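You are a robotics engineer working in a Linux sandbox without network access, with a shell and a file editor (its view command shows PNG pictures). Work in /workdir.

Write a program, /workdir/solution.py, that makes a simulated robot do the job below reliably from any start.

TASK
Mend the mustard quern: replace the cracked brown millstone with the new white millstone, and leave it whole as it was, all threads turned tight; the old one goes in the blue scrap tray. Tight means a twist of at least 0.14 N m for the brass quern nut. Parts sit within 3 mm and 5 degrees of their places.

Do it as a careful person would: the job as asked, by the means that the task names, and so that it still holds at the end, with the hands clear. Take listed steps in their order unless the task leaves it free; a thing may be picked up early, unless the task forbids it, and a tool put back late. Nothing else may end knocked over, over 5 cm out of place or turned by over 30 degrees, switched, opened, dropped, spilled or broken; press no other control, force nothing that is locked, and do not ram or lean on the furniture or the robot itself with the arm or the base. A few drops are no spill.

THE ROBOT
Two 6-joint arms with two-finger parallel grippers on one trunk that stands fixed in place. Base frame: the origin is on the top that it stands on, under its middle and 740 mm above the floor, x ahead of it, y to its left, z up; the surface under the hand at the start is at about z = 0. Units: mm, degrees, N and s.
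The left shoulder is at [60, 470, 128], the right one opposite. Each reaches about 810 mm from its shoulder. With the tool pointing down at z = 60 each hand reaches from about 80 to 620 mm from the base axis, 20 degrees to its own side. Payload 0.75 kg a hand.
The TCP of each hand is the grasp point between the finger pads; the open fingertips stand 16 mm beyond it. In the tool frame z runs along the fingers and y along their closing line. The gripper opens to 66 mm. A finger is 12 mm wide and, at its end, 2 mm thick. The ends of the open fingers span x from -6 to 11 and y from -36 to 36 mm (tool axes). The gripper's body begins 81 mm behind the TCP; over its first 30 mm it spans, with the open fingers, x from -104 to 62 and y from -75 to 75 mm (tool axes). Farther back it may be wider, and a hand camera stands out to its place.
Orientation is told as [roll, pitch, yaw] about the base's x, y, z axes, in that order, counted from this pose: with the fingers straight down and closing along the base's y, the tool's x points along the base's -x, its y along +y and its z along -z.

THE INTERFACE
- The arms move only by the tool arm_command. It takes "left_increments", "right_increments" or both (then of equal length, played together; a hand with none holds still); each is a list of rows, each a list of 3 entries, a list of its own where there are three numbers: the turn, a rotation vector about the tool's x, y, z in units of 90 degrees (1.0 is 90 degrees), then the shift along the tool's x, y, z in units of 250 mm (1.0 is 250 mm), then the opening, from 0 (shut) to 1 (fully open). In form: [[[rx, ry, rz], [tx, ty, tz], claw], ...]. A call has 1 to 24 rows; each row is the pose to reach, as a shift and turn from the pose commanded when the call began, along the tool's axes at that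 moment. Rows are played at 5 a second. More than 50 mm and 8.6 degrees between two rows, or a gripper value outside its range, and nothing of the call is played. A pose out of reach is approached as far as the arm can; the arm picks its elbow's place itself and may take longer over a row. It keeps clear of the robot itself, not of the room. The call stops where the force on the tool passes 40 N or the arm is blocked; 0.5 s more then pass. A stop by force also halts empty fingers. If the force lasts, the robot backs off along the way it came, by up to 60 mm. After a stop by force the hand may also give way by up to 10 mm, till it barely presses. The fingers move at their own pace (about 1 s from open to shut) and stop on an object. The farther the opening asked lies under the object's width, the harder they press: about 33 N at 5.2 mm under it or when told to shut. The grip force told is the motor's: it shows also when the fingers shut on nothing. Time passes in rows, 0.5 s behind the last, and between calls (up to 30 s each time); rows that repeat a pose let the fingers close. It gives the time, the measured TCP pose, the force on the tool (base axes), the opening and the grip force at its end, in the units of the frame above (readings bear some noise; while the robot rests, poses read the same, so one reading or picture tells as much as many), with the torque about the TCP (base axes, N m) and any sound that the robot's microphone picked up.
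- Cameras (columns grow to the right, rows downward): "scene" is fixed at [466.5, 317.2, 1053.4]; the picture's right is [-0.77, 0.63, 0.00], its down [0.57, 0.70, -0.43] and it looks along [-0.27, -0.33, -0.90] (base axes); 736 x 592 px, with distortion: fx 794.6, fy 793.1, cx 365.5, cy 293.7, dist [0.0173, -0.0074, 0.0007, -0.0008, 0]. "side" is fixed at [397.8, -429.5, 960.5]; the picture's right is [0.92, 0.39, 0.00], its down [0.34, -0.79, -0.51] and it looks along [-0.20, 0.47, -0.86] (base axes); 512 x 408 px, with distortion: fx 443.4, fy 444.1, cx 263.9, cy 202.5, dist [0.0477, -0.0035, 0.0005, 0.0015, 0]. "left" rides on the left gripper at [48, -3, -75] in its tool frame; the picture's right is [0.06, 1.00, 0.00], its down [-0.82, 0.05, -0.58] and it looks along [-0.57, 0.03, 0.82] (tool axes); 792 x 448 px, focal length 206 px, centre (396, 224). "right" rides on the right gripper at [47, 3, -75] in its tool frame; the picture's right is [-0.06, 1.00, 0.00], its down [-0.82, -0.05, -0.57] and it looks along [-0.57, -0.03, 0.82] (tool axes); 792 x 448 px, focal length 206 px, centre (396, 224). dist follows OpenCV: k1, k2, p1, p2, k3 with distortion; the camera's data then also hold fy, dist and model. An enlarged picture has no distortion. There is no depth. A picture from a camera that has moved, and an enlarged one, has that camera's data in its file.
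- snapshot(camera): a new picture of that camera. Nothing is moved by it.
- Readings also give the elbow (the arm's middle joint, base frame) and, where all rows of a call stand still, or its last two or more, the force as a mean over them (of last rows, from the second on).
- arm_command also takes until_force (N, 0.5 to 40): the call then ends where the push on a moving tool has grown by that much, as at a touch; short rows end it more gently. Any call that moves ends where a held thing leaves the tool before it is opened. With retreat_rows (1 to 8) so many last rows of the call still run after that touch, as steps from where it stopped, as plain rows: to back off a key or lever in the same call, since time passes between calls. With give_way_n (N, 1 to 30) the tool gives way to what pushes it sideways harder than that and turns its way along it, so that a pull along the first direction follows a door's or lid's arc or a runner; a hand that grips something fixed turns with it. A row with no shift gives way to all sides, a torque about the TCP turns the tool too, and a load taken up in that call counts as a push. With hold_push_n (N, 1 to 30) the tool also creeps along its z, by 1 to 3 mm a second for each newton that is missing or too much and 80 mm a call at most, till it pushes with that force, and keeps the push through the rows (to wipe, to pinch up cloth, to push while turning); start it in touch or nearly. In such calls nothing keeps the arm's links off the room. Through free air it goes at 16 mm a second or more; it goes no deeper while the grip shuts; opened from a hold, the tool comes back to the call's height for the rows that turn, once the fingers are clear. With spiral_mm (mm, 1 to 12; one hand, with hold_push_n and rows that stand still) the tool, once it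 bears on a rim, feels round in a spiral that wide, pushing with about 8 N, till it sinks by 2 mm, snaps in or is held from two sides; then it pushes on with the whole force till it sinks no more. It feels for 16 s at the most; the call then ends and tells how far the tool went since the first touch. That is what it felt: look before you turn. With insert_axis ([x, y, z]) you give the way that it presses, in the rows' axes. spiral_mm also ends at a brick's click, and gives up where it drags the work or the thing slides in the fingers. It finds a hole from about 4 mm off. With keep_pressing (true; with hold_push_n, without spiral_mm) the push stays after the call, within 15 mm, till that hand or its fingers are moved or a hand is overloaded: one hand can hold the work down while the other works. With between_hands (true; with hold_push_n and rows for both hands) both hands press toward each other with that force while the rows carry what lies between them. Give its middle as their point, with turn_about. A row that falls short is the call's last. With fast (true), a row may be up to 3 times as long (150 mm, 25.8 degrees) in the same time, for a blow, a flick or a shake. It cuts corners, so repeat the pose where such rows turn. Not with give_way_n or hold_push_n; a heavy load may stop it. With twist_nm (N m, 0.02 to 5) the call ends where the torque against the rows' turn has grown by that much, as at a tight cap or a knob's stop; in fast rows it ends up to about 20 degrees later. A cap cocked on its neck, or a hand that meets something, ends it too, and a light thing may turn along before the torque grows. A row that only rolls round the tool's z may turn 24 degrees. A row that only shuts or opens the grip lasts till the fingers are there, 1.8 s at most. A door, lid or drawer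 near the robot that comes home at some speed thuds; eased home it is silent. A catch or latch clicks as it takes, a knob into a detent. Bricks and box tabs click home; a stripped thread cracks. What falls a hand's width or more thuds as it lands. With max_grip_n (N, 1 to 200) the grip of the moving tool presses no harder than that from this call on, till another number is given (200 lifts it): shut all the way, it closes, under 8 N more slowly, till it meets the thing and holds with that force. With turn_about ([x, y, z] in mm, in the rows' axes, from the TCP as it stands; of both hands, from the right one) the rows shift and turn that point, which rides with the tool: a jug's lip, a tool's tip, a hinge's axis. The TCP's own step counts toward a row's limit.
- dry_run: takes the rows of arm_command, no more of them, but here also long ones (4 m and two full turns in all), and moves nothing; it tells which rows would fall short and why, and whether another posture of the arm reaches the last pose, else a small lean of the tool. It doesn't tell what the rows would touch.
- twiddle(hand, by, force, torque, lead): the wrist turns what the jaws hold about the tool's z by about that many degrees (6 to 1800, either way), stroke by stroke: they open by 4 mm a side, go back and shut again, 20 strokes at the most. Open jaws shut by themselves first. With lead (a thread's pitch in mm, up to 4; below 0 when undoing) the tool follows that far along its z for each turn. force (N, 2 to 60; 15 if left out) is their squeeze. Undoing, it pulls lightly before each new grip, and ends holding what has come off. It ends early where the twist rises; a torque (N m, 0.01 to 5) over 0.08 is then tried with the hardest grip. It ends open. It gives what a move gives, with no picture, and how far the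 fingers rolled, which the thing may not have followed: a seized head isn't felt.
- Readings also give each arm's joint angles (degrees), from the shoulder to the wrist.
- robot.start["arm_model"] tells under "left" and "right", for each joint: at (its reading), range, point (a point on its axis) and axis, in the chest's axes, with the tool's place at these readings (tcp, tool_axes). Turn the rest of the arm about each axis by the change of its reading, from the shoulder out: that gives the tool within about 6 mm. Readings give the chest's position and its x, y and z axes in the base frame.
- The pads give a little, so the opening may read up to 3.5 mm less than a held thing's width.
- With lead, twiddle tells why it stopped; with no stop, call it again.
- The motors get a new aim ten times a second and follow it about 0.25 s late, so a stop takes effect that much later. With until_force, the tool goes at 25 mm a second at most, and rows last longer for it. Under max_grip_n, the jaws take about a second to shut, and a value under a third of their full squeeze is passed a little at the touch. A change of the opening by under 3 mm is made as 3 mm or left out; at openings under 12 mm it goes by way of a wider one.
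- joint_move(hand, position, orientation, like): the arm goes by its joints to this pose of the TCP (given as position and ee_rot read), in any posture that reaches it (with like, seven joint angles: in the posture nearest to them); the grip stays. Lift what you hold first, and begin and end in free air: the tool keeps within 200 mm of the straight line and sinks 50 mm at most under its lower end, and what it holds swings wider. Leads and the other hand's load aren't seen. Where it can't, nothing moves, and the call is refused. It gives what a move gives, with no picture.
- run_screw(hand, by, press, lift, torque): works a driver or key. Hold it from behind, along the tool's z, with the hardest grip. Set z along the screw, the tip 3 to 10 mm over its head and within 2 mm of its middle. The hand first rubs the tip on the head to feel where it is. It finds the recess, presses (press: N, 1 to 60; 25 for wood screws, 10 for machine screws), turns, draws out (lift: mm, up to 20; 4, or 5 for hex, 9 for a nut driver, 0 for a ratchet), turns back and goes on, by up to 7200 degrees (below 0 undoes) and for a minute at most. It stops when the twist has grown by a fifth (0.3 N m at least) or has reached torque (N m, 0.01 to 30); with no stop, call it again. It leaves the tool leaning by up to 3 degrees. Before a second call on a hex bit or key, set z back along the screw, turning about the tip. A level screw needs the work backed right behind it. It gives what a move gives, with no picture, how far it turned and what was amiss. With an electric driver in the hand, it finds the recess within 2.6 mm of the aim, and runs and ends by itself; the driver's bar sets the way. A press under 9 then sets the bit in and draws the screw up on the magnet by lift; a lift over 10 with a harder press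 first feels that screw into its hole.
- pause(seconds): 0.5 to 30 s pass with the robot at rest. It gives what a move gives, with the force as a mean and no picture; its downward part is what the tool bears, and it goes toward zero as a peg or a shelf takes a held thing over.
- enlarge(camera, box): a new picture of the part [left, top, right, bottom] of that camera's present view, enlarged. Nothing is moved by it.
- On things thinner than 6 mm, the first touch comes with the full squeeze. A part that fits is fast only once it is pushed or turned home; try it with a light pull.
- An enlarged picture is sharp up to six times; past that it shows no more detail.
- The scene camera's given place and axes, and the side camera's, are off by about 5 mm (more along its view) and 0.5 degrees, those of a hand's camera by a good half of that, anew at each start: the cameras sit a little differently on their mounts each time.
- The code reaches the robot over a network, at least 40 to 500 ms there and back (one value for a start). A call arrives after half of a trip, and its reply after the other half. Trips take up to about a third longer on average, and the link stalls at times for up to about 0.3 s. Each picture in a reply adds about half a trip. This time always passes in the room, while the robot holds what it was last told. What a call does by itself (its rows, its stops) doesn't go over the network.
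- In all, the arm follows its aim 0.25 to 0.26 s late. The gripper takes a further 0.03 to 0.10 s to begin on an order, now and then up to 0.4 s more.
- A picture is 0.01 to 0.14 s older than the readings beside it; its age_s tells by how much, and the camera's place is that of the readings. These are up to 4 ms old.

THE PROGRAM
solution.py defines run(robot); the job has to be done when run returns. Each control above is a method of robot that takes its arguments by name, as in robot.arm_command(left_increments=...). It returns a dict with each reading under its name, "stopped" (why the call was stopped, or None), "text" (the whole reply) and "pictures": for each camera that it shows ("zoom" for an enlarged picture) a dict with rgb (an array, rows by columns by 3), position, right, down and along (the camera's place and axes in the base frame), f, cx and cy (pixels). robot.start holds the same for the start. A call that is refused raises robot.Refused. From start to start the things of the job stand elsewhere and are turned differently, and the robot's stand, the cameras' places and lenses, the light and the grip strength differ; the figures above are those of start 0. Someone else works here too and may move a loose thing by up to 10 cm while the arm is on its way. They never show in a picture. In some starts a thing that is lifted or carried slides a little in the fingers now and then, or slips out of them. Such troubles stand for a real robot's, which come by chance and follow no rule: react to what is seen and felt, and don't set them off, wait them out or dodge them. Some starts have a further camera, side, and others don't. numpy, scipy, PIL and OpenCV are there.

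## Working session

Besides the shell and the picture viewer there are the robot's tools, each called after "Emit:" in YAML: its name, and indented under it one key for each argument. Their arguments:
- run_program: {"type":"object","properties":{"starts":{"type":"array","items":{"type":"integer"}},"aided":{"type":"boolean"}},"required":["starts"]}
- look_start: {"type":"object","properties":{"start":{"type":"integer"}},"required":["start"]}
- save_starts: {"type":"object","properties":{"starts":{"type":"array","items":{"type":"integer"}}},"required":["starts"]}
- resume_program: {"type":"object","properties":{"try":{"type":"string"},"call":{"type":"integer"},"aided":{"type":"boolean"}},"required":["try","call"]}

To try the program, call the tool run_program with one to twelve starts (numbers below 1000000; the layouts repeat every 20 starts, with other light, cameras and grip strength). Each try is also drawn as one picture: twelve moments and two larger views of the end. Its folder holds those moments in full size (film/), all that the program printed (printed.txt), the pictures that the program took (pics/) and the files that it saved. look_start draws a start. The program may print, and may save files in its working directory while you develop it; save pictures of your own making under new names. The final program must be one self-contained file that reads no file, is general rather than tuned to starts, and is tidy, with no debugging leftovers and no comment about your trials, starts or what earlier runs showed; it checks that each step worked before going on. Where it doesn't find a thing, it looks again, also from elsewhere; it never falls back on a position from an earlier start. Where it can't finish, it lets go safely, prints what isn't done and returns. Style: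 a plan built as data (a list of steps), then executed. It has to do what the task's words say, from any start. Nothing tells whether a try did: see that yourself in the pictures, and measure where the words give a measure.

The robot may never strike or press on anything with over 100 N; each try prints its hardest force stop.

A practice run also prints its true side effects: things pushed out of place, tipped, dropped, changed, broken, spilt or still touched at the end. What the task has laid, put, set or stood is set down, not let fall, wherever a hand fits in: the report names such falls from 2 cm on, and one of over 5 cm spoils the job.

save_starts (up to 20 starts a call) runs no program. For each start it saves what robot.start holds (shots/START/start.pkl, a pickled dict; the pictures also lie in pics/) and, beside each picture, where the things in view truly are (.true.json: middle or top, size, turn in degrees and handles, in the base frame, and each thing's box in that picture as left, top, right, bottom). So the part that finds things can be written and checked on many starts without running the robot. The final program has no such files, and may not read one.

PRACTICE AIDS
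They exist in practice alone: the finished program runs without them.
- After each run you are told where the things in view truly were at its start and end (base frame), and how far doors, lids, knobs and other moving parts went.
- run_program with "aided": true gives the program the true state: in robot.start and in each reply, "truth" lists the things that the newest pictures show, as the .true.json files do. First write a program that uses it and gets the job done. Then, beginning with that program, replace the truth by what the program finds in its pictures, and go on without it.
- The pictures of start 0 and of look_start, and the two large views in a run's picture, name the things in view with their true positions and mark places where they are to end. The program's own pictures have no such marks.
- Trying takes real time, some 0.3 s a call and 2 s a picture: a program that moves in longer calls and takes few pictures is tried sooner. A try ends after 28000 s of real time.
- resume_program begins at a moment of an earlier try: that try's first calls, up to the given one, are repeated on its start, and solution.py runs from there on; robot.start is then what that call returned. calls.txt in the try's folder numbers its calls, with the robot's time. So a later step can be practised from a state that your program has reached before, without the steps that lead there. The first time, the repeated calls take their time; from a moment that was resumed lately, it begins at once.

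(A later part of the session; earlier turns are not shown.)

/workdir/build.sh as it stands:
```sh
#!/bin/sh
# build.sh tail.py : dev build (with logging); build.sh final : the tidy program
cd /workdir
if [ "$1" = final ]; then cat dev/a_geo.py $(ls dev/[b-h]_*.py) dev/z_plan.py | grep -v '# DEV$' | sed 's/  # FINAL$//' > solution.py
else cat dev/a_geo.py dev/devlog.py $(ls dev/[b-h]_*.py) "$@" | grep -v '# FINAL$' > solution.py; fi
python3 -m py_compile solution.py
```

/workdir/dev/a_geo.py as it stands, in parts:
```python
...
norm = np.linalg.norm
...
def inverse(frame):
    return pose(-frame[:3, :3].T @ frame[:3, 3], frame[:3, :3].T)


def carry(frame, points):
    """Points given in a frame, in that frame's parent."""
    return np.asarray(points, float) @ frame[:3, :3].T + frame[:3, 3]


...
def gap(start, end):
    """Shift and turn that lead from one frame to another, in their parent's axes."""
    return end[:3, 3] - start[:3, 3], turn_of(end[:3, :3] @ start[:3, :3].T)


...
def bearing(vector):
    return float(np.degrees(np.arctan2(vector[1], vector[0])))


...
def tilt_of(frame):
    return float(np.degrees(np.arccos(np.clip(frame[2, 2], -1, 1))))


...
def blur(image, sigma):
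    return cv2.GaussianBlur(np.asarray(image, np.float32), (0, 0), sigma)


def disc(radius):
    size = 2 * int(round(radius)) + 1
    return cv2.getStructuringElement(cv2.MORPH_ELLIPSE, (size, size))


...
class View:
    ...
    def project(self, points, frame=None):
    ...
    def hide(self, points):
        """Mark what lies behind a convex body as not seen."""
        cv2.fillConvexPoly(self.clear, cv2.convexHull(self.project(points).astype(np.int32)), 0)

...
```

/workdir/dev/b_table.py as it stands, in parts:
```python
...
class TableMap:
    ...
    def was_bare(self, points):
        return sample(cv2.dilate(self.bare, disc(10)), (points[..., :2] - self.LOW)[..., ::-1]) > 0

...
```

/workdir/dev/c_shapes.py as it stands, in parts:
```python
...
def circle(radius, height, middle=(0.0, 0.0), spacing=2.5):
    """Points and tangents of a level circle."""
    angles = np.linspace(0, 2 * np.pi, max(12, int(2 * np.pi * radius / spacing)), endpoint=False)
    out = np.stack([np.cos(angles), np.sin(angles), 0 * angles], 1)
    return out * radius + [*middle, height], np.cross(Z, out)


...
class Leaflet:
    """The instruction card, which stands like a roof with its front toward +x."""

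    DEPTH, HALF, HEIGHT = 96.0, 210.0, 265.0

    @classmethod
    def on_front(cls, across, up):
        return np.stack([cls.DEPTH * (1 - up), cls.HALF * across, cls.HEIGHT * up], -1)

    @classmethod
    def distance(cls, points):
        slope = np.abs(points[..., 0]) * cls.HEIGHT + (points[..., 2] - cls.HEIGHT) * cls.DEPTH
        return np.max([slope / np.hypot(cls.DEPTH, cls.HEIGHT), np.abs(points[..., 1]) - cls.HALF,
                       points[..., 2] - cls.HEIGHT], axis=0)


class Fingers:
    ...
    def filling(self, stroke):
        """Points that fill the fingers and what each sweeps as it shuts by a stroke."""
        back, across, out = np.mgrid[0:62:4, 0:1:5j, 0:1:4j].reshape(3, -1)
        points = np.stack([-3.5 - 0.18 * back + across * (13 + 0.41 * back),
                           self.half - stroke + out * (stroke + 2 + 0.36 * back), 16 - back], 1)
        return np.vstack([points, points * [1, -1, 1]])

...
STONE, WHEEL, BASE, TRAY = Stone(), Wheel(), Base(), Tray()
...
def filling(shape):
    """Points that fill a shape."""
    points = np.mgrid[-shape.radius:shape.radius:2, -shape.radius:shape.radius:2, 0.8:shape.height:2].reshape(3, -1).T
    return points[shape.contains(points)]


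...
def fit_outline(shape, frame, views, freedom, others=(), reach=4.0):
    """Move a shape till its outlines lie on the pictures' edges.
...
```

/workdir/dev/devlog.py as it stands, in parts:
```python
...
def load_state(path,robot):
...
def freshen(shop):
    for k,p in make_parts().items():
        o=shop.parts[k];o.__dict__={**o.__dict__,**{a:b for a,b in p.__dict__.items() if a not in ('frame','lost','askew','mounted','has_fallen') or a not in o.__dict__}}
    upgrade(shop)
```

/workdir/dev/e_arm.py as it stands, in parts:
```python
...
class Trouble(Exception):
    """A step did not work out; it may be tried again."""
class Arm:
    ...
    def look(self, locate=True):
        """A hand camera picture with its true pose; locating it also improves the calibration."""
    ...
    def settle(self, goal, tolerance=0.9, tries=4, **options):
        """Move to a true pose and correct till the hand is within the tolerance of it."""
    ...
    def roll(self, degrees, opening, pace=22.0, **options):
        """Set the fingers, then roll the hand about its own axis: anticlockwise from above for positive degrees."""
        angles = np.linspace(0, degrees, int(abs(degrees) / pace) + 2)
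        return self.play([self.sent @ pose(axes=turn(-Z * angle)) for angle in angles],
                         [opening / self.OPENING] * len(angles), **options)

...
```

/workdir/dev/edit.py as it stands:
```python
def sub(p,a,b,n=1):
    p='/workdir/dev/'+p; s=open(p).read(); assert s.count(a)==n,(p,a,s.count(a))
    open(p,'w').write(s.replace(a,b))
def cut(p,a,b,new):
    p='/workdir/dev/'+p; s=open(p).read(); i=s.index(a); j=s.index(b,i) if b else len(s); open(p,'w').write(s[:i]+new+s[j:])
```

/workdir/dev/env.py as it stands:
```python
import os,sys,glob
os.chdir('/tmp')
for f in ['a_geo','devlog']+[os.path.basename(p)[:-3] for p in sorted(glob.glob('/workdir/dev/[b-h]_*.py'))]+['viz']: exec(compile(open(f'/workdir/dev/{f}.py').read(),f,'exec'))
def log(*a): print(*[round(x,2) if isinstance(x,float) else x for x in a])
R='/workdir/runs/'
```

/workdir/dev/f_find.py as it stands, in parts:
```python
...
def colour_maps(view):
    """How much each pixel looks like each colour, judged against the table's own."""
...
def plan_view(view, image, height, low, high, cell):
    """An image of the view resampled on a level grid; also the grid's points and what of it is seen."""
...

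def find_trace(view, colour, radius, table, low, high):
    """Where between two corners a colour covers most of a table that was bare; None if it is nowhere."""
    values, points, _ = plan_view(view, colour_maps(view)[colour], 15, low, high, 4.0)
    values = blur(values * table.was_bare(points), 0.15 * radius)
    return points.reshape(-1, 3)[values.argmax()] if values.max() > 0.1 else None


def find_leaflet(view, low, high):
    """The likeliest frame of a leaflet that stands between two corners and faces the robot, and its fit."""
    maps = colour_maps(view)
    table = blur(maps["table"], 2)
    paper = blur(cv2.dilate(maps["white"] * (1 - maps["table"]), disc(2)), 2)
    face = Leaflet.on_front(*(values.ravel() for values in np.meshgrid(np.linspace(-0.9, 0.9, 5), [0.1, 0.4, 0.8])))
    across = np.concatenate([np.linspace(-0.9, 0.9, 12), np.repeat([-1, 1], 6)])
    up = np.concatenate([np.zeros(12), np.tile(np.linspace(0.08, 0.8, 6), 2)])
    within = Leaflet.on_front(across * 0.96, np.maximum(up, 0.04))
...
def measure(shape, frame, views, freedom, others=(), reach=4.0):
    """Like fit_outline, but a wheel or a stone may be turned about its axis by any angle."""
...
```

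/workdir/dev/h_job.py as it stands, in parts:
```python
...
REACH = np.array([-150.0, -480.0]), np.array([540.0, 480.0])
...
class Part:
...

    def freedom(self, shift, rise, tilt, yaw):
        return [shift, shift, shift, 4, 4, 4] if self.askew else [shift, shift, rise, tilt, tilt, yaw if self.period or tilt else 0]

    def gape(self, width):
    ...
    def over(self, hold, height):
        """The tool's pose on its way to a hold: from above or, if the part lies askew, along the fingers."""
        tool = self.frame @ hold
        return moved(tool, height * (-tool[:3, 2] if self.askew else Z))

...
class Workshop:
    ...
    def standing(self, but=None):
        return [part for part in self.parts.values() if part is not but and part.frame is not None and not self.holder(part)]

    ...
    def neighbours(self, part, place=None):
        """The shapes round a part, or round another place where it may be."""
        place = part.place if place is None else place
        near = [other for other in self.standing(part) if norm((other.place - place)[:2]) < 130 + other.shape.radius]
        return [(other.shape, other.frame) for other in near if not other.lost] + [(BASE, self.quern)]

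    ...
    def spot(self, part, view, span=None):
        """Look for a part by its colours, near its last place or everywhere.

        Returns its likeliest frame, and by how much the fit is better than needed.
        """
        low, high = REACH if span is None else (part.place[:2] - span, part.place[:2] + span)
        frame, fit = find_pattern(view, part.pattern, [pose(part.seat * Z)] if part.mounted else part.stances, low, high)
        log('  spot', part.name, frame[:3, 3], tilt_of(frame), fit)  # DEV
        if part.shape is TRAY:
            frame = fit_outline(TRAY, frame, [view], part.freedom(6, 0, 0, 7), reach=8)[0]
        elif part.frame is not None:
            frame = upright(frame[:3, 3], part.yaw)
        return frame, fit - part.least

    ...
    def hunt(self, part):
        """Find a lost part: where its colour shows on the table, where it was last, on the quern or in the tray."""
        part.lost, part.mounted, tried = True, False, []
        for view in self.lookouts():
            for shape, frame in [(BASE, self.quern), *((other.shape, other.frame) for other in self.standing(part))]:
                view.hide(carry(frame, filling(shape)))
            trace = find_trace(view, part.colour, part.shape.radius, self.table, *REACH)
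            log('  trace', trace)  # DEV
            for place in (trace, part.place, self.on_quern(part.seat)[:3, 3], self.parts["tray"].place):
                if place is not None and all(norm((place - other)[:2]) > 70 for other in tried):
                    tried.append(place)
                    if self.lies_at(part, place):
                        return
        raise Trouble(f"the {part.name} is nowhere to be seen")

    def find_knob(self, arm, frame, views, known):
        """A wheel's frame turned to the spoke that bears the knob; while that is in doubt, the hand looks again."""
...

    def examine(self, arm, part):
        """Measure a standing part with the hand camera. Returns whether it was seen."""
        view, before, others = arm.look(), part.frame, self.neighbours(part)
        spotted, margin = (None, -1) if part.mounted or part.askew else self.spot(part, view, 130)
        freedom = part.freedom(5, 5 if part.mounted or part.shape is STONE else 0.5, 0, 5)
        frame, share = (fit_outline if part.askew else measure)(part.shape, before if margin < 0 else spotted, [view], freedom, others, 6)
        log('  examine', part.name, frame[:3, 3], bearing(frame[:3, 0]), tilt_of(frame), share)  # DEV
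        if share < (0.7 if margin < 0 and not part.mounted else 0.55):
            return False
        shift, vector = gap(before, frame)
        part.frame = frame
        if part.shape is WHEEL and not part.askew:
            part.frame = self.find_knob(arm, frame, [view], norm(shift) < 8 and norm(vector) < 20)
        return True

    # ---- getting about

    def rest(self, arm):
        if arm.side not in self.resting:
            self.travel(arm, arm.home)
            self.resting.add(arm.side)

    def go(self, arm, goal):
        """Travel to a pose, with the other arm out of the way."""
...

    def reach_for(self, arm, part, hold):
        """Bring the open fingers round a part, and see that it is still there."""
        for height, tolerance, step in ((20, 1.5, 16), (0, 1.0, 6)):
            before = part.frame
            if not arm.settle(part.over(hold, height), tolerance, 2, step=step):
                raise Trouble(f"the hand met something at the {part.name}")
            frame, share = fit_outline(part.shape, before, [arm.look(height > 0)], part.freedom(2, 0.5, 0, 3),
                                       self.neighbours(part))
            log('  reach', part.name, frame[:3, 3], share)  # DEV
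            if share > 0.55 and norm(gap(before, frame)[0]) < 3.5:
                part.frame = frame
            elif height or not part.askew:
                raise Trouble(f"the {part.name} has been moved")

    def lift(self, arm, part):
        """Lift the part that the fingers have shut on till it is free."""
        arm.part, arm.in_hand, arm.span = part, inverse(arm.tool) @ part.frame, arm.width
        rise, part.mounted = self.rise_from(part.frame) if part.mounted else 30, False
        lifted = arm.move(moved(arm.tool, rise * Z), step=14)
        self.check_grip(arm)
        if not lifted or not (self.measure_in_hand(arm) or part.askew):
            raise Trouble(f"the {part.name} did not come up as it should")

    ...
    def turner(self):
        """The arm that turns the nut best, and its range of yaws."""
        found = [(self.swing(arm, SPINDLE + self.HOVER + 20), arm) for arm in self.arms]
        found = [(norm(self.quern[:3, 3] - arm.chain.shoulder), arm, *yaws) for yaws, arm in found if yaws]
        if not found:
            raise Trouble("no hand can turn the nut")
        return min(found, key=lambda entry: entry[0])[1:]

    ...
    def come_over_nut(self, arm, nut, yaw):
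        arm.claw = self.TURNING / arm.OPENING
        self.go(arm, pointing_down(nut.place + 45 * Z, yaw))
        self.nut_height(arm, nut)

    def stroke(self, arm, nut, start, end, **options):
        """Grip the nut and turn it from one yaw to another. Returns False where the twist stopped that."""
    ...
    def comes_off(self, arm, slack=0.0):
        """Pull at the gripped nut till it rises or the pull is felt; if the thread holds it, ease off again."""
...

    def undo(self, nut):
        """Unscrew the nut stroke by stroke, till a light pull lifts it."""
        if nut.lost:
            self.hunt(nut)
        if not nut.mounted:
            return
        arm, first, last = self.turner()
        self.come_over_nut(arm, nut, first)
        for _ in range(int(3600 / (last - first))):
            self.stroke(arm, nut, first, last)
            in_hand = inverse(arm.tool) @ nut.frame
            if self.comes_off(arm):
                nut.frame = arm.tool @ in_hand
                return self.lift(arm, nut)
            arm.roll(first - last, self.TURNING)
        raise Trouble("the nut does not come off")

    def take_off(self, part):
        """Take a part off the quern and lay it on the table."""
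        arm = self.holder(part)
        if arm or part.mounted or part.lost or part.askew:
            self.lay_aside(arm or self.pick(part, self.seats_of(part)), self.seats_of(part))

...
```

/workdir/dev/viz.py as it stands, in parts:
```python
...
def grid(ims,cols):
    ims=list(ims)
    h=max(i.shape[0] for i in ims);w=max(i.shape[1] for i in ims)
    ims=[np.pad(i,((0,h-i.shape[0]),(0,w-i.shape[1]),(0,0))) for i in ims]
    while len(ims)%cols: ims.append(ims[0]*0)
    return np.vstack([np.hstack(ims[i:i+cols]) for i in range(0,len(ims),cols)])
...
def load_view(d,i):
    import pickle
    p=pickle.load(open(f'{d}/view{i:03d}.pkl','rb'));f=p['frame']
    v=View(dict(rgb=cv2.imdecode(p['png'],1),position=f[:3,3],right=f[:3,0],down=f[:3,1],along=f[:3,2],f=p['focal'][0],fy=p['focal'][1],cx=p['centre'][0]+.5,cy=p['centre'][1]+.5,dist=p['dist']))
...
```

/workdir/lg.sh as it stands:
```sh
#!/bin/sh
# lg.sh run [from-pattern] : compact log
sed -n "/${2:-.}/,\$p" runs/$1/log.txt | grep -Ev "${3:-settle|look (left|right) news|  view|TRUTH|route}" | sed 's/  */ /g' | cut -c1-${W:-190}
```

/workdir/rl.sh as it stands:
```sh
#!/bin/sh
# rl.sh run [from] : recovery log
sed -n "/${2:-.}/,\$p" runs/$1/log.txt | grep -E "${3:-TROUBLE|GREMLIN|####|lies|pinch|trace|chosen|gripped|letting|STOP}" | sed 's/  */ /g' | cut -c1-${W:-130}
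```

```bash
cd /workdir; W=200 ./lg.sh 044_start121 . 'look (left|right) news|  view|route|held|TRUTH' | head -70; echo; W=200 ./lg.sh 038_start121 "measure the quern" 'look (left|right) news|  view|route|held|TRUTH|settle' | sed '/TROUBLE/q' | tail -22
```

```text
##### unscrew the nut
 resync [1.1 0.26 1.58] [-0.11 -0.37 -0.03]
 trace [-90. 52. 15.]
 spot white millstone [338.66 145.5 0. ] 0.0 1.0
 spot scrap tray [ 298.08 -271.49 0. ] 0.0 0.96
 fallen? [-95. 154. -7.] t74 merit 2.2 share 0.63
 fallen? [-94. 156. -6.] t102 merit 2.2 share 0.64
 fallen? [-93. 164. 0.] t74 merit 1.9 share 0.62
 fallen? [-94. 146. -1.] t74 merit 1.8 share 0.62
 spot white millstone [338.61 145.39 0. ] 0.0 1.0
 spot scrap tray [ 298.01 -271.69 0. ] 0.0 0.96
seat right [-1.03 -2.67 1.24] [ 0. 0. -0.] 0.95
 fallen? [257. -86. 140.] t2 merit 9.2 share 0.86
 fallen? [257. -86. 140.] t1 merit 9.2 share 0.86
 fallen? [257. -86. 140.] t1 merit 9.2 share 0.86
 fallen? [257. -86. 140.] t1 merit 9.2 share 0.86
 lies brass nut [256.8 -85.58 133.3 ] 1.51 mounted True askew False
 nut seen [ -0.43 0.53 134.71] 133.58 0.97
 settle 266.7 [-0.05 0.8 0.42] [ 0.06 -0. -0.02] F [-1.1 -1.2 -1.3] b [-0.19 -0.08 -0.47 -0.08 0.21 0. ]
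!!! TROUBLE the fingers missed the nut 
== STATE c109 call 109
 resync [-0.2 -0.18 -1.72] [-0.32 0.32 -0.09]
 nut seen [ -0.44 0.6 134.91] 133.58 0.93
 settle 285.7 [-0.3 0.46 2.28] [ 0.45 -0.1 -0.12] F [-0.7 -1.4 -1.3] b [-0.19 0.08 -0.49 -0.15 0.29 -0.05]
 settle 287.3 [0.5 0.35 1.87] [ 0.24 -0.19 -0.12] F [1. 2.4 1.6] b [-0.18 0.15 -0.42 -0.13 0.29 -0.11]
!!! TROUBLE the fingers missed the nut 
== STATE c117 call 117
 resync [-0.85 0.5 -2.58] [-0.15 0.28 0.02]
 nut seen [ -0.51 0.71 135.24] 133.58 0.96
 settle 306.8 [0.01 0.77 1.73] [ 0.07 -0. 0.06] F [1. 3.3 0.5] b [-0.2 0.13 -0.22 -0.14 0.15 -0.09]
 STOP 309.2 tool [249.05 -99.64 155.1 ] w 10.9 32.5 F [-1.2 -1.4 1.4] [0.02, -0.13, 0.03] stopped in row 9 (right hand): the force on the tool passed its limit at 42 N (the readings are from after the
!!! TROUBLE the fingers missed the nut 
== STATE c125 call 125
 resync [ 0.05 2.17 -0.71] [ 0.08 -0.01 -0.21]
 nut seen [ -0.43 0.67 134.93] 133.58 0.92
 settle 321.9 [-1.61 -1.19 -1.52] [-0.06 0.13 -0.01] F [-0.9 -0.7 -0.6] b [-0.23 0.25 -0.54 -0.19 0.29 -0.13]
 settle 323.5 [-0.69 -0.69 -1.14] [-0.14 0.2 -0.02] F [-1.4 -1.1 -1.6] b [-0.23 0.25 -0.65 -0.24 0.29 -0.12]
!!! TROUBLE the fingers missed the nut 
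== STATE c133 call 133
 resync [-0.95 -0.46 -0.25] [-0.29 0.19 -0.29]
 nut seen [ -0.34 0.48 134.44] 133.58 0.94
 settle 345.1 [-0.47 0.99 -0.5 ] [ 0.08 -0.01 0.38] F [-1.8 -2.3 -1.7] b [-0.28 0.2 -0.63 -0.25 0.35 0.02]
pulled 3.7 349.3 tool [256.45 -85.45 156.47] w 25.2 33.1 F [-1.9 -1.9 -2.8] [0.15, -0.08, -0.01] stops so far: 1, the hardest at 42 N
pulled 8.0 350.3 tool [256.58 -84.9 160.77] w 25.2 32.6 F [-1.3 -2.6 -3.8] [0.15, -0.03, -0.04] stops so far: 1, the hardest at 42 N
 in hand brass nut [-0.02 -0.72 18.62] [-0.59 0.64 0. ] 0.99
== STATE 3 call 144
##### lay the nut aside
 spot white millstone [338.59 145.4 0. ] 0.0 1.0
 spot scrap tray [ 316.42 -326.91 0. ] 0.0 0.43
 spot chosen [ 120. -220. 0.] 68.96 34.34 1.0 0.0
 in hand brass nut [-0.02 -0.67 18.6 ] [-0.11 -0.05 -0. ] 0.99
 surface 1.0
letting go 371.7 tool [ 119.5 -218.19 19.35] w 25.2 33.0 F [-2. -2.2 9.9] [-0.13, 0.01, 0.0] stops so far: 1, the hardest at 42 N
 spot brass nut [ 119.29 -217.8 0. ] 0.0 0.99
 examine brass nut [ 120.7 -218.81 0.33] -179.68 0.0 0.98
== STATE 4 call 155
##### take the hand wheel off
 examine hand wheel [256.3 -85.07 89.27] -90.56 0.0 0.95
 knob [0.7 0. 0. ]
 settle 385.6 [-0.1 -1.5 -0.42] [ 0.06 -0.08 -0.1 ] F [-0.8 -0.9 -0.8] b [-0.37 0.32 -0.9 -0.21 0.65 -0.16]
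 settle 387.0 [-0.3 -1.21 -0.56] [-0.16 0.1 -0.11] F [-1.4 -2.6 -1.3] b [-0.34 0.36 -1.02 -0.22 0.63 -0.19]
 reach hand wheel [256.21 -85.09 89.58] 0.96
 settle 389.8 [ 1.6 1.68 -0.02] [-0.06 0.01 -0.04] F [ 0. 0.1 -0.5] b [-0.31 0.13 -0.67 -0.2 0.49 -0.18]
 settle 391.5 [ 0.39 0.66 -2.49] [0.14 0.02 0.07] F [2.3 4.3 1. ] b [-0.29 0.03 -0.78 -0.25 0.74 -0.11]
 reach hand wheel [256.21 -84.93 89.81] 0.96
gripped 393.1 tool [256.07 -87.43 122.04] w 29.2 33.3 F [ 2.7 3.1 -0.4] [-0.1, 0.06, 0.0] stops so far: 1, the hardest at 42 N
 in hand hand wheel [-3.94 -0.89 35.46] [1.65 0.24 0. ] 0.92
 spot brass nut [ 122.56 -217.39 0. ] 0.0 0.9
 spot white millstone [338.64 145.42 0. ] 0.0 1.0
 spot scrap tray [ 340.41 -270.52 0. ] 0.0 0.49

##### measure the quern
seat right [-0.91 -2.57 0.73] [ 0. 0. -0.] 0.9
seat right [-0.9 -2.57 0.72] [ 0. 0. -0.] 0.89
seat right [-0.88 -2.54 0.57] [ 0. 0. -0.] 0.89
seat right [-1.03 -2.65 1.19] [ 0. 0. -0.] 0.94
 knob [-3.45 -3.89 0.49]
 quern [256.12 -85.48 125.82] 0.97 [256.22 -85.16 89.62] -90.9 0.76 -47.32 172.68
== STATE 2 call 18
##### unscrew the nut
 nut seen [ -0.54 0.8 127.92] 126.0 0.99
pulled 0.1 52.9 tool [255.24 -85.35 146.87] w 26.9 33.1 F [ -0.8 -0.4 -15.7] [0.26, -0.06, -0.04] 
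pulled 0.2 62.6 tool [255.13 -85.06 145.46] w 26.9 32.8 F [ 0.1 2. -17. ] [0.26, 0.0, -0.05] 
pulled 0.2 72.2 tool [254.53 -84.92 148.13] w 26.5 32.8 F [ -0.9 0.5 -15.8] [0.27, -0.08, 0.01] 
pulled 0.0 81.9 tool [255.74 -85.23 149.51] w 25.2 33.5 F [ 0.3 2.3 -15.3] [0.17, -0.05, -0.04] 
pulled 0.1 91.6 tool [254.95 -85.32 150.67] w 25.2 33.3 F [ -0.9 -0.5 -13.2] [0.31, 0.01, -0.03] 
pulled 0.1 101.2 tool [255.66 -85.43 151.04] w 25.2 32.9 F [ -0.4 1.3 -12.3] [0.19, -0.14, 0.0] 
pulled 0.1 112.7 tool [254.84 -85.41 150.89] w 25.2 32.9 F [ 1.4 4.7 -14.3] [0.23, -0.14, -0.03] 
pulled 0.1 122.6 tool [255.46 -85.41 152.49] w 25.2 32.9 F [ 0.8 1.4 -16.4] [0.16, -0.03, -0.04] 
pulled 0.5 132.4 tool [255.55 -85.2 152.34] w 25.2 32.9 F [ 1.6 4.1 -8.7] [0.01, -0.02, -0.02] 
pulled 0.5 133.4 tool [255.76 -85.21 152.41] w 25.2 33.4 F [ 0.5 3.1 -18.7] [0.21, -0.09, -0.06] 
pulled 5.0 143.2 tool [256.1 -85.89 159.28] w 25.2 33.3 F [-1.5 -2.7 -2.9] [0.07, -0.07, 0.04] 
!!! TROUBLE the brass nut slipped out of the fingers
```

```bash
cd /workdir; sed -n '/lies brass/,/c133/p' runs/044_start121/log.txt | sed 's/TRUTH.*WHL/TRUTH WHL/; s/| OLD.*//; s/  */ /g' | cut -c1-330 | head -60; sed -n '100,126p' runs/044_start121/calls.txt | cut -c1-200; python3 - <<'E'
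import json
for l in open('/workdir/runs/044_start121/joints.txt'):
    d=json.loads(l)
    if 255<d['t']<350: print(d['t'],[round(x,1) for x in d['got']])
E
```

```text
 lies brass nut [256.8 -85.58 133.3 ] 1.51 mounted True askew False
 TRUTH WHL 268,-81,122 y-90 t0 | NUT 268,-80,141 y-1 t0 
 route 0 1 (0, 0, 0) 18.0
 look right news [ 0.29 -0.21 -0.09 -0.01 -0.01 -0.06] 1.27 [309. 0.99 0.38 0.78] rest [ 0.19 -0.19 -0.06] [-0.01 -0.01 -0.06]
 view 13
 nut seen [ -0.43 0.53 134.71] 133.58 0.97
 settle 266.7 [-0.05 0.8 0.42] [ 0.06 -0. -0.02] F [-1.1 -1.2 -1.3] b [-0.19 -0.08 -0.47 -0.08 0.21 0. ]
 STOP 270.1 tool [ 260.39 -103.07 154.41] w 0.0 25.5 F [ 0.3 1. -0.3] [0.01, 0.01, 0.0] stopped in row 10 (right hand): the held thing left the tool; the commanded pose is now the measured one stopped in row 10 (right hand): the held thing left the tool; the commanded pose is now the measured one
!!! TROUBLE the fingers missed the nut 
 TRUTH WHL 268,-81,122 y-90 t0 | NUT 268,-80,141 y0 t0 
== STATE c109 call 109
 route 3 1 (0, 0, 0) 18.0
 resync [-0.2 -0.18 -1.72] [-0.32 0.32 -0.09]
 look right news [ 0.22 -0.36 -0.07 -0.06 0. -0.05] 1.88 [304. 0.98 0.38 0.78] rest [ 0.13 -0.38 -0.02] [-0.05 0. -0.05]
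 view 14
 nut seen [ -0.44 0.6 134.91] 133.58 0.93
 settle 285.7 [-0.3 0.46 2.28] [ 0.45 -0.1 -0.12] F [-0.7 -1.4 -1.3] b [-0.19 0.08 -0.49 -0.15 0.29 -0.05]
 settle 287.3 [0.5 0.35 1.87] [ 0.24 -0.19 -0.12] F [1. 2.4 1.6] b [-0.18 0.15 -0.42 -0.13 0.29 -0.11]
 STOP 290.5 tool [ 260.82 -103.2 154.99] w 0.0 25.5 F [-0.7 -0.9 -0.5] [0.03, -0.04, -0.01] stopped in row 10 (right hand): the held thing left the tool; the commanded pose is now the measured one stopped in row 10 (right hand): the held thing left the tool; the commanded pose is now the measured one
!!! TROUBLE the fingers missed the nut 
 TRUTH WHL 268,-81,122 y-90 t0 | NUT 268,-80,141 y0 t0 
== STATE c117 call 117
 route 3 1 (0, 0, 0) 18.0
 resync [-0.85 0.5 -2.58] [-0.15 0.28 0.02]
 look right news [ 0.2 -0.05 -0.23 0.01 -0.01 -0.06] 1.09 [305. 0.99 0.39 0.79] rest [ 0.13 -0.07 -0.2 ] [ 0.01 -0.01 -0.06]
 view 15
 nut seen [ -0.51 0.71 135.24] 133.58 0.96
 settle 306.8 [0.01 0.77 1.73] [ 0.07 -0. 0.06] F [1. 3.3 0.5] b [-0.2 0.13 -0.22 -0.14 0.15 -0.09]
 STOP 309.2 tool [249.05 -99.64 155.1 ] w 10.9 32.5 F [-1.2 -1.4 1.4] [0.02, -0.13, 0.03] stopped in row 9 (right hand): the force on the tool passed its limit at 42 N (the readings are from after the stop); the commanded pose is now the measured one stops so far: 1, the hardest at 42 N stopped in row 9 (right hand): the force o
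!!! TROUBLE the fingers missed the nut 
 TRUTH WHL 268,-81,122 y-90 t0 | NUT 268,-80,141 y-2 t0 
== STATE c125 call 125
 route 3 1 (0, 0, 0) 18.0
 resync [ 0.05 2.17 -0.71] [ 0.08 -0.01 -0.21]
 look right news [ 0.19 0.01 -0.14 0.02 -0.01 -0.04] 0.6 [306. 0.99 0.42 0.78] rest [ 0.13 0.01 -0.12] [ 0.02 -0.01 -0.04]
 view 16
 nut seen [ -0.43 0.67 134.93] 133.58 0.92
 settle 321.9 [-1.61 -1.19 -1.52] [-0.06 0.13 -0.01] F [-0.9 -0.7 -0.6] b [-0.23 0.25 -0.54 -0.19 0.29 -0.13]
 settle 323.5 [-0.69 -0.69 -1.14] [-0.14 0.2 -0.02] F [-1.4 -1.1 -1.6] b [-0.23 0.25 -0.65 -0.24 0.29 -0.12]
 STOP 327.2 tool [272.74 -94.63 152.74] w 0.0 25.9 F [ 0.9 1. -0.2] [0.01, 0.01, -0.04] stopped in row 12 (right hand): the held thing left the tool; the commanded pose is now the measured one stops so far: 1, the hardest at 42 N stopped in row 12 (right hand): the held thing left the tool; the commanded pose is now the measured
!!! TROUBLE the fingers missed the nut 
 TRUTH WHL 268,-81,122 y-90 t0 | NUT 268,-80,141 y-33 t0 
== STATE c133 call 133
100 234.5 s snapshot
101 250.7 s snapshot
102 256.3 s arm_command
103 261.7 s arm_command
104 263.9 s arm_command
105 264.0 s snapshot
106 266.7 s arm_command
107 270.1 s arm_command
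108 271.7 s arm_command
109 271.8 s snapshot
110 277.5 s arm_command
111 282.9 s arm_command
112 283.0 s snapshot
113 285.7 s arm_command
114 287.3 s arm_command
115 290.5 s arm_command
116 291.9 s arm_command
117 292.0 s snapshot
118 297.6 s arm_command
119 303.0 s arm_command
120 303.8 s arm_command
121 303.9 s snapshot
122 306.8 s arm_command
123 309.2 s arm_command
124 310.6 s arm_command
125 310.8 s snapshot
126 316.4 s arm_command
263.9 [60.5, 16.6, 76.7, 1.1, 88.7, 101.6]
266.7 [60.5, 17.5, 80.1, 1.0, 84.3, 101.6]
282.9 [60.4, 17.2, 76.2, 1.1, 89.0, 101.6]
285.7 [60.4, 17.1, 80.3, 1.2, 84.0, 101.6]
287.3 [60.4, 17.3, 80.1, 1.0, 84.1, 101.6]
303.8 [60.5, 17.1, 76.4, 1.2, 88.6, 101.6]
306.8 [60.5, 17.5, 79.9, 1.0, 84.5, 101.5]
319.2 [60.5, 17.2, 75.9, 1.0, 88.7, 101.8]
321.9 [60.5, 17.2, 80.9, 1.1, 83.9, 101.6]
323.5 [60.4, 17.4, 80.5, 1.1, 84.2, 101.5]
342.3 [60.5, 16.9, 76.2, 1.0, 89.1, 101.9]
345.1 [60.5, 17.5, 80.2, 1.0, 84.1, 101.3]
```

```bash
cd /workdir
python3 - <<'E'
exec(open('/workdir/dev/edit.py').read())
cut('h_job.py','    def undo(self, nut):','    def take_off(','''    def undo(self, nut):
        """Unscrew the nut stroke by stroke, till a light pull lifts it. One that has fallen back on is pulled first."""
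        if nut.lost:
            self.hunt(nut)
        if not nut.mounted:
            return
        arm, first, last = self.turner()
        self.come_over_nut(arm, nut, first)
        for end in [first] * nut.has_fallen + [last] * int(3600 / (last - first)):
            self.stroke(arm, nut, first, end)
            in_hand = inverse(arm.tool) @ nut.frame
            if self.comes_off(arm):
                nut.frame = arm.tool @ in_hand
                return self.lift(arm, nut)
            arm.roll(first - end, self.TURNING)
        raise Trouble("the nut does not come off")

''')
sub('h_job.py','''    def freedom(self, shift, rise, tilt, yaw):
        return [shift, shift, shift, 4, 4, 4] if self.askew else [shift, shift, rise, tilt, tilt, yaw if self.period or tilt else 0]
''','''    def freedom(self, shift, rise, yaw):
        return [shift, shift, rise, 0, 0, yaw if self.period else 0]
''')
sub('h_job.py','part.freedom(6, 0, 0, 7)','part.freedom(6, 0, 7)')
cut('h_job.py','    def examine(self, arm, part):','    # ---- getting about','''    def examine(self, arm, part):
        """See with the hand camera whether a part is there and, unless it lies askew, measure it anew."""
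        view, before, others = arm.look(), part.frame, self.neighbours(part)
        if part.askew:
            return fit_outline(part.shape, before, [view], [2, 2, 2, 3, 3, 3], others, 3)[1] > 0.55
        spotted, margin = (None, -1) if part.mounted else self.spot(part, view, 130)
        freedom = part.freedom(5, 5 if part.mounted or part.shape is STONE else 0.5, 5)
        frame, share = measure(part.shape, before if margin < 0 else spotted, [view], freedom, others, 6)
        log('  examine', part.name, frame[:3, 3], bearing(frame[:3, 0]), tilt_of(frame), share)  # DEV
        if share < (0.7 if margin < 0 and not part.mounted else 0.55):
            return False
        shift, vector = gap(before, frame)
        part.frame = frame
        if part.shape is WHEEL:
            part.frame = self.find_knob(arm, frame, [view], norm(shift) < 8 and norm(vector) < 20)
        return True

''')
cut('h_job.py','    def reach_for(self, arm, part, hold):','    def lift(','''    def reach_for(self, arm, part, hold):
        """Bring the open fingers round a part, and see that it is still there."""
        for height, tolerance, step in ((20, 1.5, 16), (0, 1.0, 6)):
            if not arm.settle(part.over(hold, height), tolerance, 2, step=step):
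                raise Trouble(f"the hand met something at the {part.name}")
            view = arm.look(height > 0)
            if not part.askew:
                frame, share = fit_outline(part.shape, part.frame, [view], part.freedom(2, 0.5, 3), self.neighbours(part))
                log('  reach', part.name, frame[:3, 3], share)  # DEV
                if share < 0.55 or norm(gap(part.frame, frame)[0]) > 3.5:
                    raise Trouble(f"the {part.name} has been moved")
                part.frame = frame

''')
E
cat > /tmp/t6.py <<'E'
exec(open('/workdir/dev/env.py').read())
ims=[]
for d,n,p in (('043_start108',23,(538,-272,15)),('043_start108',1,(414,-148,15)),('042_start107',1,(-90,120,15)),('044_start121',1,(-90,52,15))):
    v=load_view(R+d,n); c=v.project(np.array(p,float)).astype(int); im=v.rgb.astype(np.uint8).copy(); cv2.circle(im,tuple(c.tolist()),16,(255,0,255),1)
    ims.append(cv2.resize(im,None,fx=.8,fy=.8,interpolation=cv2.INTER_AREA))
cv2.imwrite('/tmp/o.png',grid(ims,2)[...,::-1])
E
./build.sh dev/z_plan.py; python3 /tmp/t6.py
```

```text
(no output)
```

View /tmp/o.png

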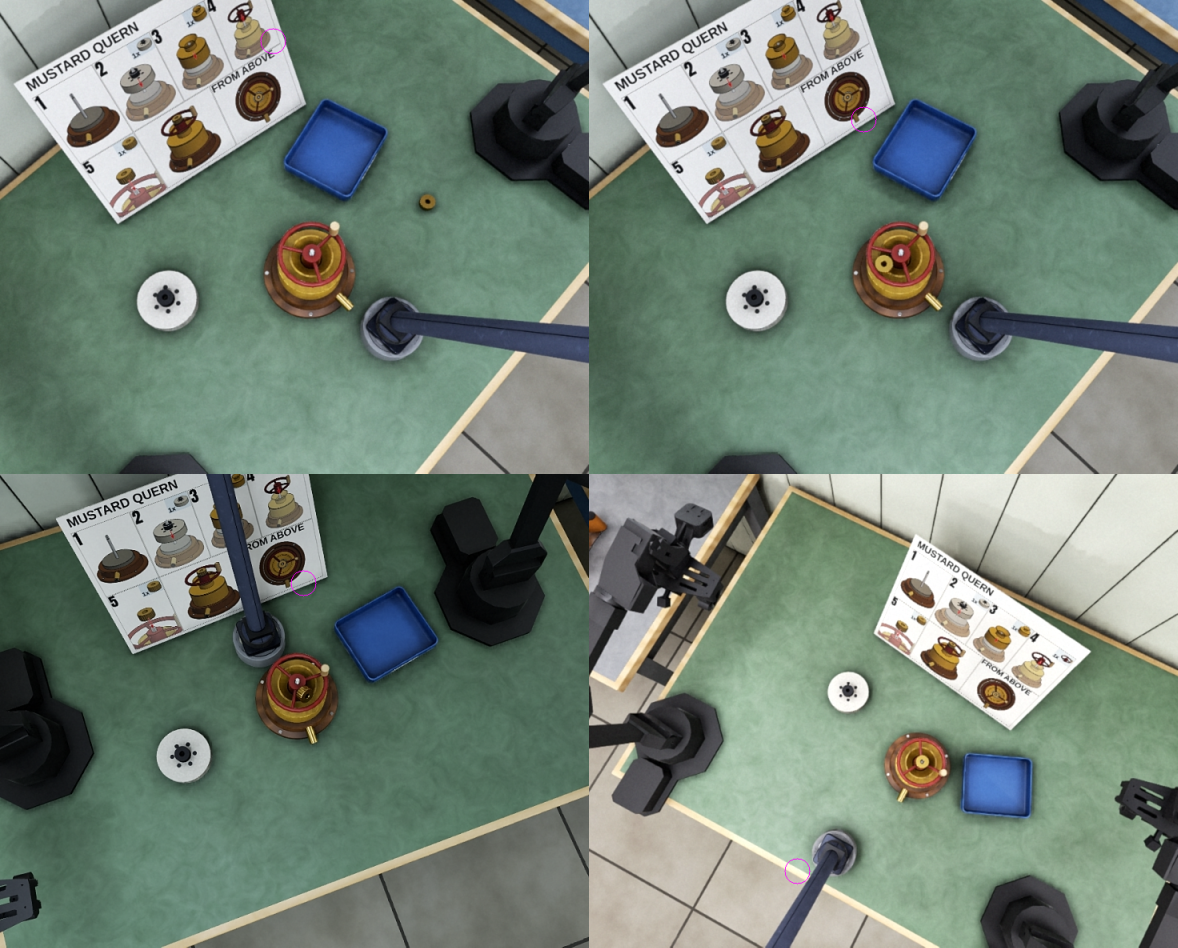

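```bash
cd /workdir; python3 - <<'E'
exec(open('/workdir/dev/edit.py').read())
cut('f_find.py','def find_trace(','def find_leaflet(','''def find_trace(view, earlier, colour, radius, table, low, high):
    """Where between two corners most of a colour has come onto the table since an earlier view; None if nowhere."""
    (values, points, _), (old, _, _) = (plan_view(each, colour_maps(each)[colour], 15, low, high, 4.0)
                                        for each in (view, earlier))
    values = blur(values * (1 - cv2.dilate(old, disc(2))) * table.was_bare(points), 0.15 * radius)
    return points.reshape(-1, 3)[values.argmax()] if values.max() > 0.1 else None


''')
sub('h_job.py','find_trace(view, part.colour,','find_trace(view, self.scene, part.colour,')
sub('h_job.py','''                view.hide(carry(frame, filling(shape)))
''','''                view.hide(carry(frame, filling(shape)))
            for frame in self.room.leaflets:
                view.hide(carry(frame, Leaflet.CORNERS))
''')
sub('c_shapes.py','''    DEPTH, HALF, HEIGHT = 96.0, 210.0, 265.0
''','''    DEPTH, HALF, HEIGHT = 96.0, 210.0, 265.0
    CORNERS = np.array([(-DEPTH, -HALF, 0), (DEPTH, -HALF, 0), (0, -HALF, HEIGHT),
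                        (-DEPTH, HALF, 0), (DEPTH, HALF, 0), (0, HALF, HEIGHT)])
''')
E
./build.sh dev/z_plan.py; sed -n '/def hide/,/^$/p' dev/a_geo.py; ls runs/038_start121/state_c* runs/038_start130/state_c* runs/038_start134/state_c*; cat > /tmp/t7.py <<'E'
exec(open('/workdir/dev/env.py').read())
for d,n,s in (('043_start108',23,'037_start108'),('043_start108',100,'037_start108'),('043_start108',1,'037_start108'),('042_start107',1,'037_start107'),('044_start121',1,'038_start121')):
    shop,_=load_state(R+s+'/state_2.pkl',None); freshen(shop); part=shop.parts['nut']
    view=load_view(R+d,n)
    for shape, frame in [(BASE, shop.quern), *((o.shape, o.frame) for o in shop.standing(part))]: view.hide(carry(frame, filling(shape)))
    for frame in shop.room.leaflets: view.hide(carry(frame, Leaflet.CORNERS))
    print(find_trace(view,shop.scene,'brass',13.5,shop.table,*REACH))
E
python3 /tmp/t7.py
```

```text
    def hide(self, points):
        """Mark what lies behind a convex body as not seen."""
        cv2.fillConvexPoly(self.clear, cv2.convexHull(self.project(points).astype(np.int32)), 0)

runs/038_start121/state_c108.pkl
runs/038_start121/state_c73.pkl
runs/038_start130/state_c104.pkl
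runs/038_start134/state_c95.pkl
[  98. -216.   15.]
[ 102. -212.   15.]
None
None
None
```

Emit:
resume_program:
  try: "038_start121"
  call: 73
  aided: true

```text
start 121: the program ran to its end; ended at 711 s after 260 calls; force stops 0; side effects: none; picture: runs/046_start121/film.png
truly, at the start (base frame, mm): new white millstone middle [349.0, 152.0, 21.0], turned -33.0 degrees; yellow stone cover middle [268.0, -80.0, 73.0], turned -90.0 degrees; red hand wheel middle [268.0, -81.0, 122.0], turned -90.0 degrees; brass quern nut middle [268.0, -80.0, 133.0], turned -90.0 degrees; cracked brown millstone middle [268.0, -80.0, 69.0], turned -90.0 degrees; quern scrap top [312.0, -268.0, 4.0], turned -67.0 degrees; blue scrap tray middle [312.0, -268.0, 15.0], turned -67.0 degrees; quern leaflet middle [579.0, -53.0, 133.0], turned -99.0 degrees
truly, at the end (base frame, mm): new white millstone middle [268.0, -80.0, 69.0], turned -90.0 degrees; yellow stone cover middle [268.0, -81.0, 73.0], turned -90.0 degrees; red hand wheel middle [268.0, -81.0, 122.0], turned -92.0 degrees; brass quern nut middle [268.0, -80.0, 133.0], turned -13.0 degrees; cracked brown millstone middle [312.0, -268.0, 25.0], turned -120.0 degrees; quern scrap top [312.0, -268.0, 4.0], turned -67.0 degrees; blue scrap tray middle [312.0, -268.0, 15.0], turned -67.0 degrees
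The quern is mended.
```

```bash
cd /workdir; ./rl.sh 046_start121 . 'TROUBLE|####|lies|trace|pulled|STOP|nut seen' | head -12; sed -i '/start121/d' dev/resume.txt; echo /workdir/runs/038_start121/state_c108.pkl >> dev/resume.txt; echo /workdir/runs/038_start130/state_c104.pkl >> dev/resume.txt;  echo /workdir/runs/038_start134/state_c95.pkl >> dev/resume.txt
```

```text
##### unscrew the nut
 trace None
 lies brass nut [256.38 -85.55 133.34] 0.58 mounted True askew False
 nut seen [ -0.52 0.48 134.99] 133.62 0.99
pulled 2.1 214.9 tool [255.26 -85.4 156.92] w 26.9 32.6 F [-1.6 -2.9 -2.1] [0.13, -0.11, -0.01] 
pulled 7.0 215.9 tool [256. -85.37 161.89] w 26.9 33.1 F [-1.8 -2.5 -2. ] [0.08, -0.13, 0.01] 
##### lay the nut aside
##### take the hand wheel off
##### take the cover off
##### put the cracked millstone in the scrap tray
##### put the white millstone on
##### put the cover back
```

Emit:
resume_program:
  try: "038_start121"
  call: 108
  aided: true

```text
start 121: the program ran to its end; ended at 562 s after 142 calls; force stops 0; side effects: none; picture: runs/047_start121/film.png
truly, at the start (base frame, mm): new white millstone middle [349.0, 152.0, 21.0], turned -33.0 degrees; yellow stone cover middle [268.0, -80.0, 73.0], turned -90.0 degrees; red hand wheel middle [268.0, -81.0, 122.0], turned -90.0 degrees; brass quern nut middle [268.0, -80.0, 133.0], turned -90.0 degrees; cracked brown millstone middle [268.0, -80.0, 69.0], turned -90.0 degrees; quern scrap top [312.0, -268.0, 4.0], turned -67.0 degrees; blue scrap tray middle [312.0, -268.0, 15.0], turned -67.0 degrees; quern leaflet middle [579.0, -53.0, 133.0], turned -99.0 degrees
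truly, at the end (base frame, mm): new white millstone middle [349.0, 152.0, 21.0], turned -33.0 degrees; yellow stone cover middle [-7.0, -235.0, 38.0], turned -60.0 degrees; red hand wheel middle [258.0, -276.0, 34.0], turned -41.0 degrees; brass quern nut middle [120.0, -213.0, 7.0], turned 25.0 degrees; cracked brown millstone middle [517.0, -414.0, 21.0], turned -150.0 degrees; quern scrap top [332.0, -284.0, 4.0], turned -68.0 degrees; blue scrap tray middle [332.0, -284.0, 15.0], turned -68.0 degrees
put the cracked millstone in the scrap tray: no hand can take the cracked millstone to its place
put the cracked millstone in the scrap tray: no hand can take the cracked millstone to its place
put the cracked millstone in the scrap tray: no hand can take the cracked millstone to its place
put the cracked millstone in the scrap tray: no hand can take the cracked millstone to its place
put the cracked millstone in the scrap tray: no hand can take the cracked millstone to its place
put the cracked millstone in the scrap tray: no hand can take the cracked millstone to its place
put the cracked millstone in the scrap tray: no hand can take the cracked millstone to its place
put the cracked millstone in the scrap tray: no hand can take the cracked millstone to its place
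put the cracked millstone in the scrap tray: no hand can take the cracked millstone to its place
put the cracked millstone in the scrap tray: no hand can take the cracked millstone to its place
Not done: put the cracked millstone in the scrap tray; put the white millstone on; put the cover back; put the hand wheel back; start the nut on its thread; turn the nut tight; take the hands away
```

Emit:
resume_program:
  try: "038_start132"
  call: 98
  aided: true

```text
start 132: the program ran to its end; ended at 859 s after 248 calls; force stops 0; side effects: none; picture: runs/048_start132/film.png
truly, at the start (base frame, mm): new white millstone middle [72.0, -245.0, 21.0], turned 3.0 degrees; yellow stone cover middle [182.0, 30.0, 73.0], turned 90.0 degrees; red hand wheel middle [182.0, 31.0, 122.0], turned 90.0 degrees; brass quern nut middle [182.0, 30.0, 133.0], turned 90.0 degrees; cracked brown millstone middle [182.0, 30.0, 69.0], turned 90.0 degrees; quern scrap top [217.0, 269.0, 4.0], turned 122.0 degrees; blue scrap tray middle [217.0, 269.0, 15.0], turned 122.0 degrees
truly, at the end (base frame, mm): new white millstone middle [182.0, 30.0, 69.0], turned -30.0 degrees; yellow stone cover middle [183.0, 30.0, 73.0], turned 89.0 degrees; red hand wheel middle [182.0, 31.0, 122.0], turned 91.0 degrees; brass quern nut middle [182.0, 30.0, 133.0], turned 148.0 degrees; cracked brown millstone middle [217.0, 269.0, 25.0], turned 90.0 degrees; quern scrap top [218.0, 269.0, 4.0], turned 122.0 degrees; blue scrap tray middle [218.0, 269.0, 15.0], turned 122.0 degrees
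The quern is mended.
```

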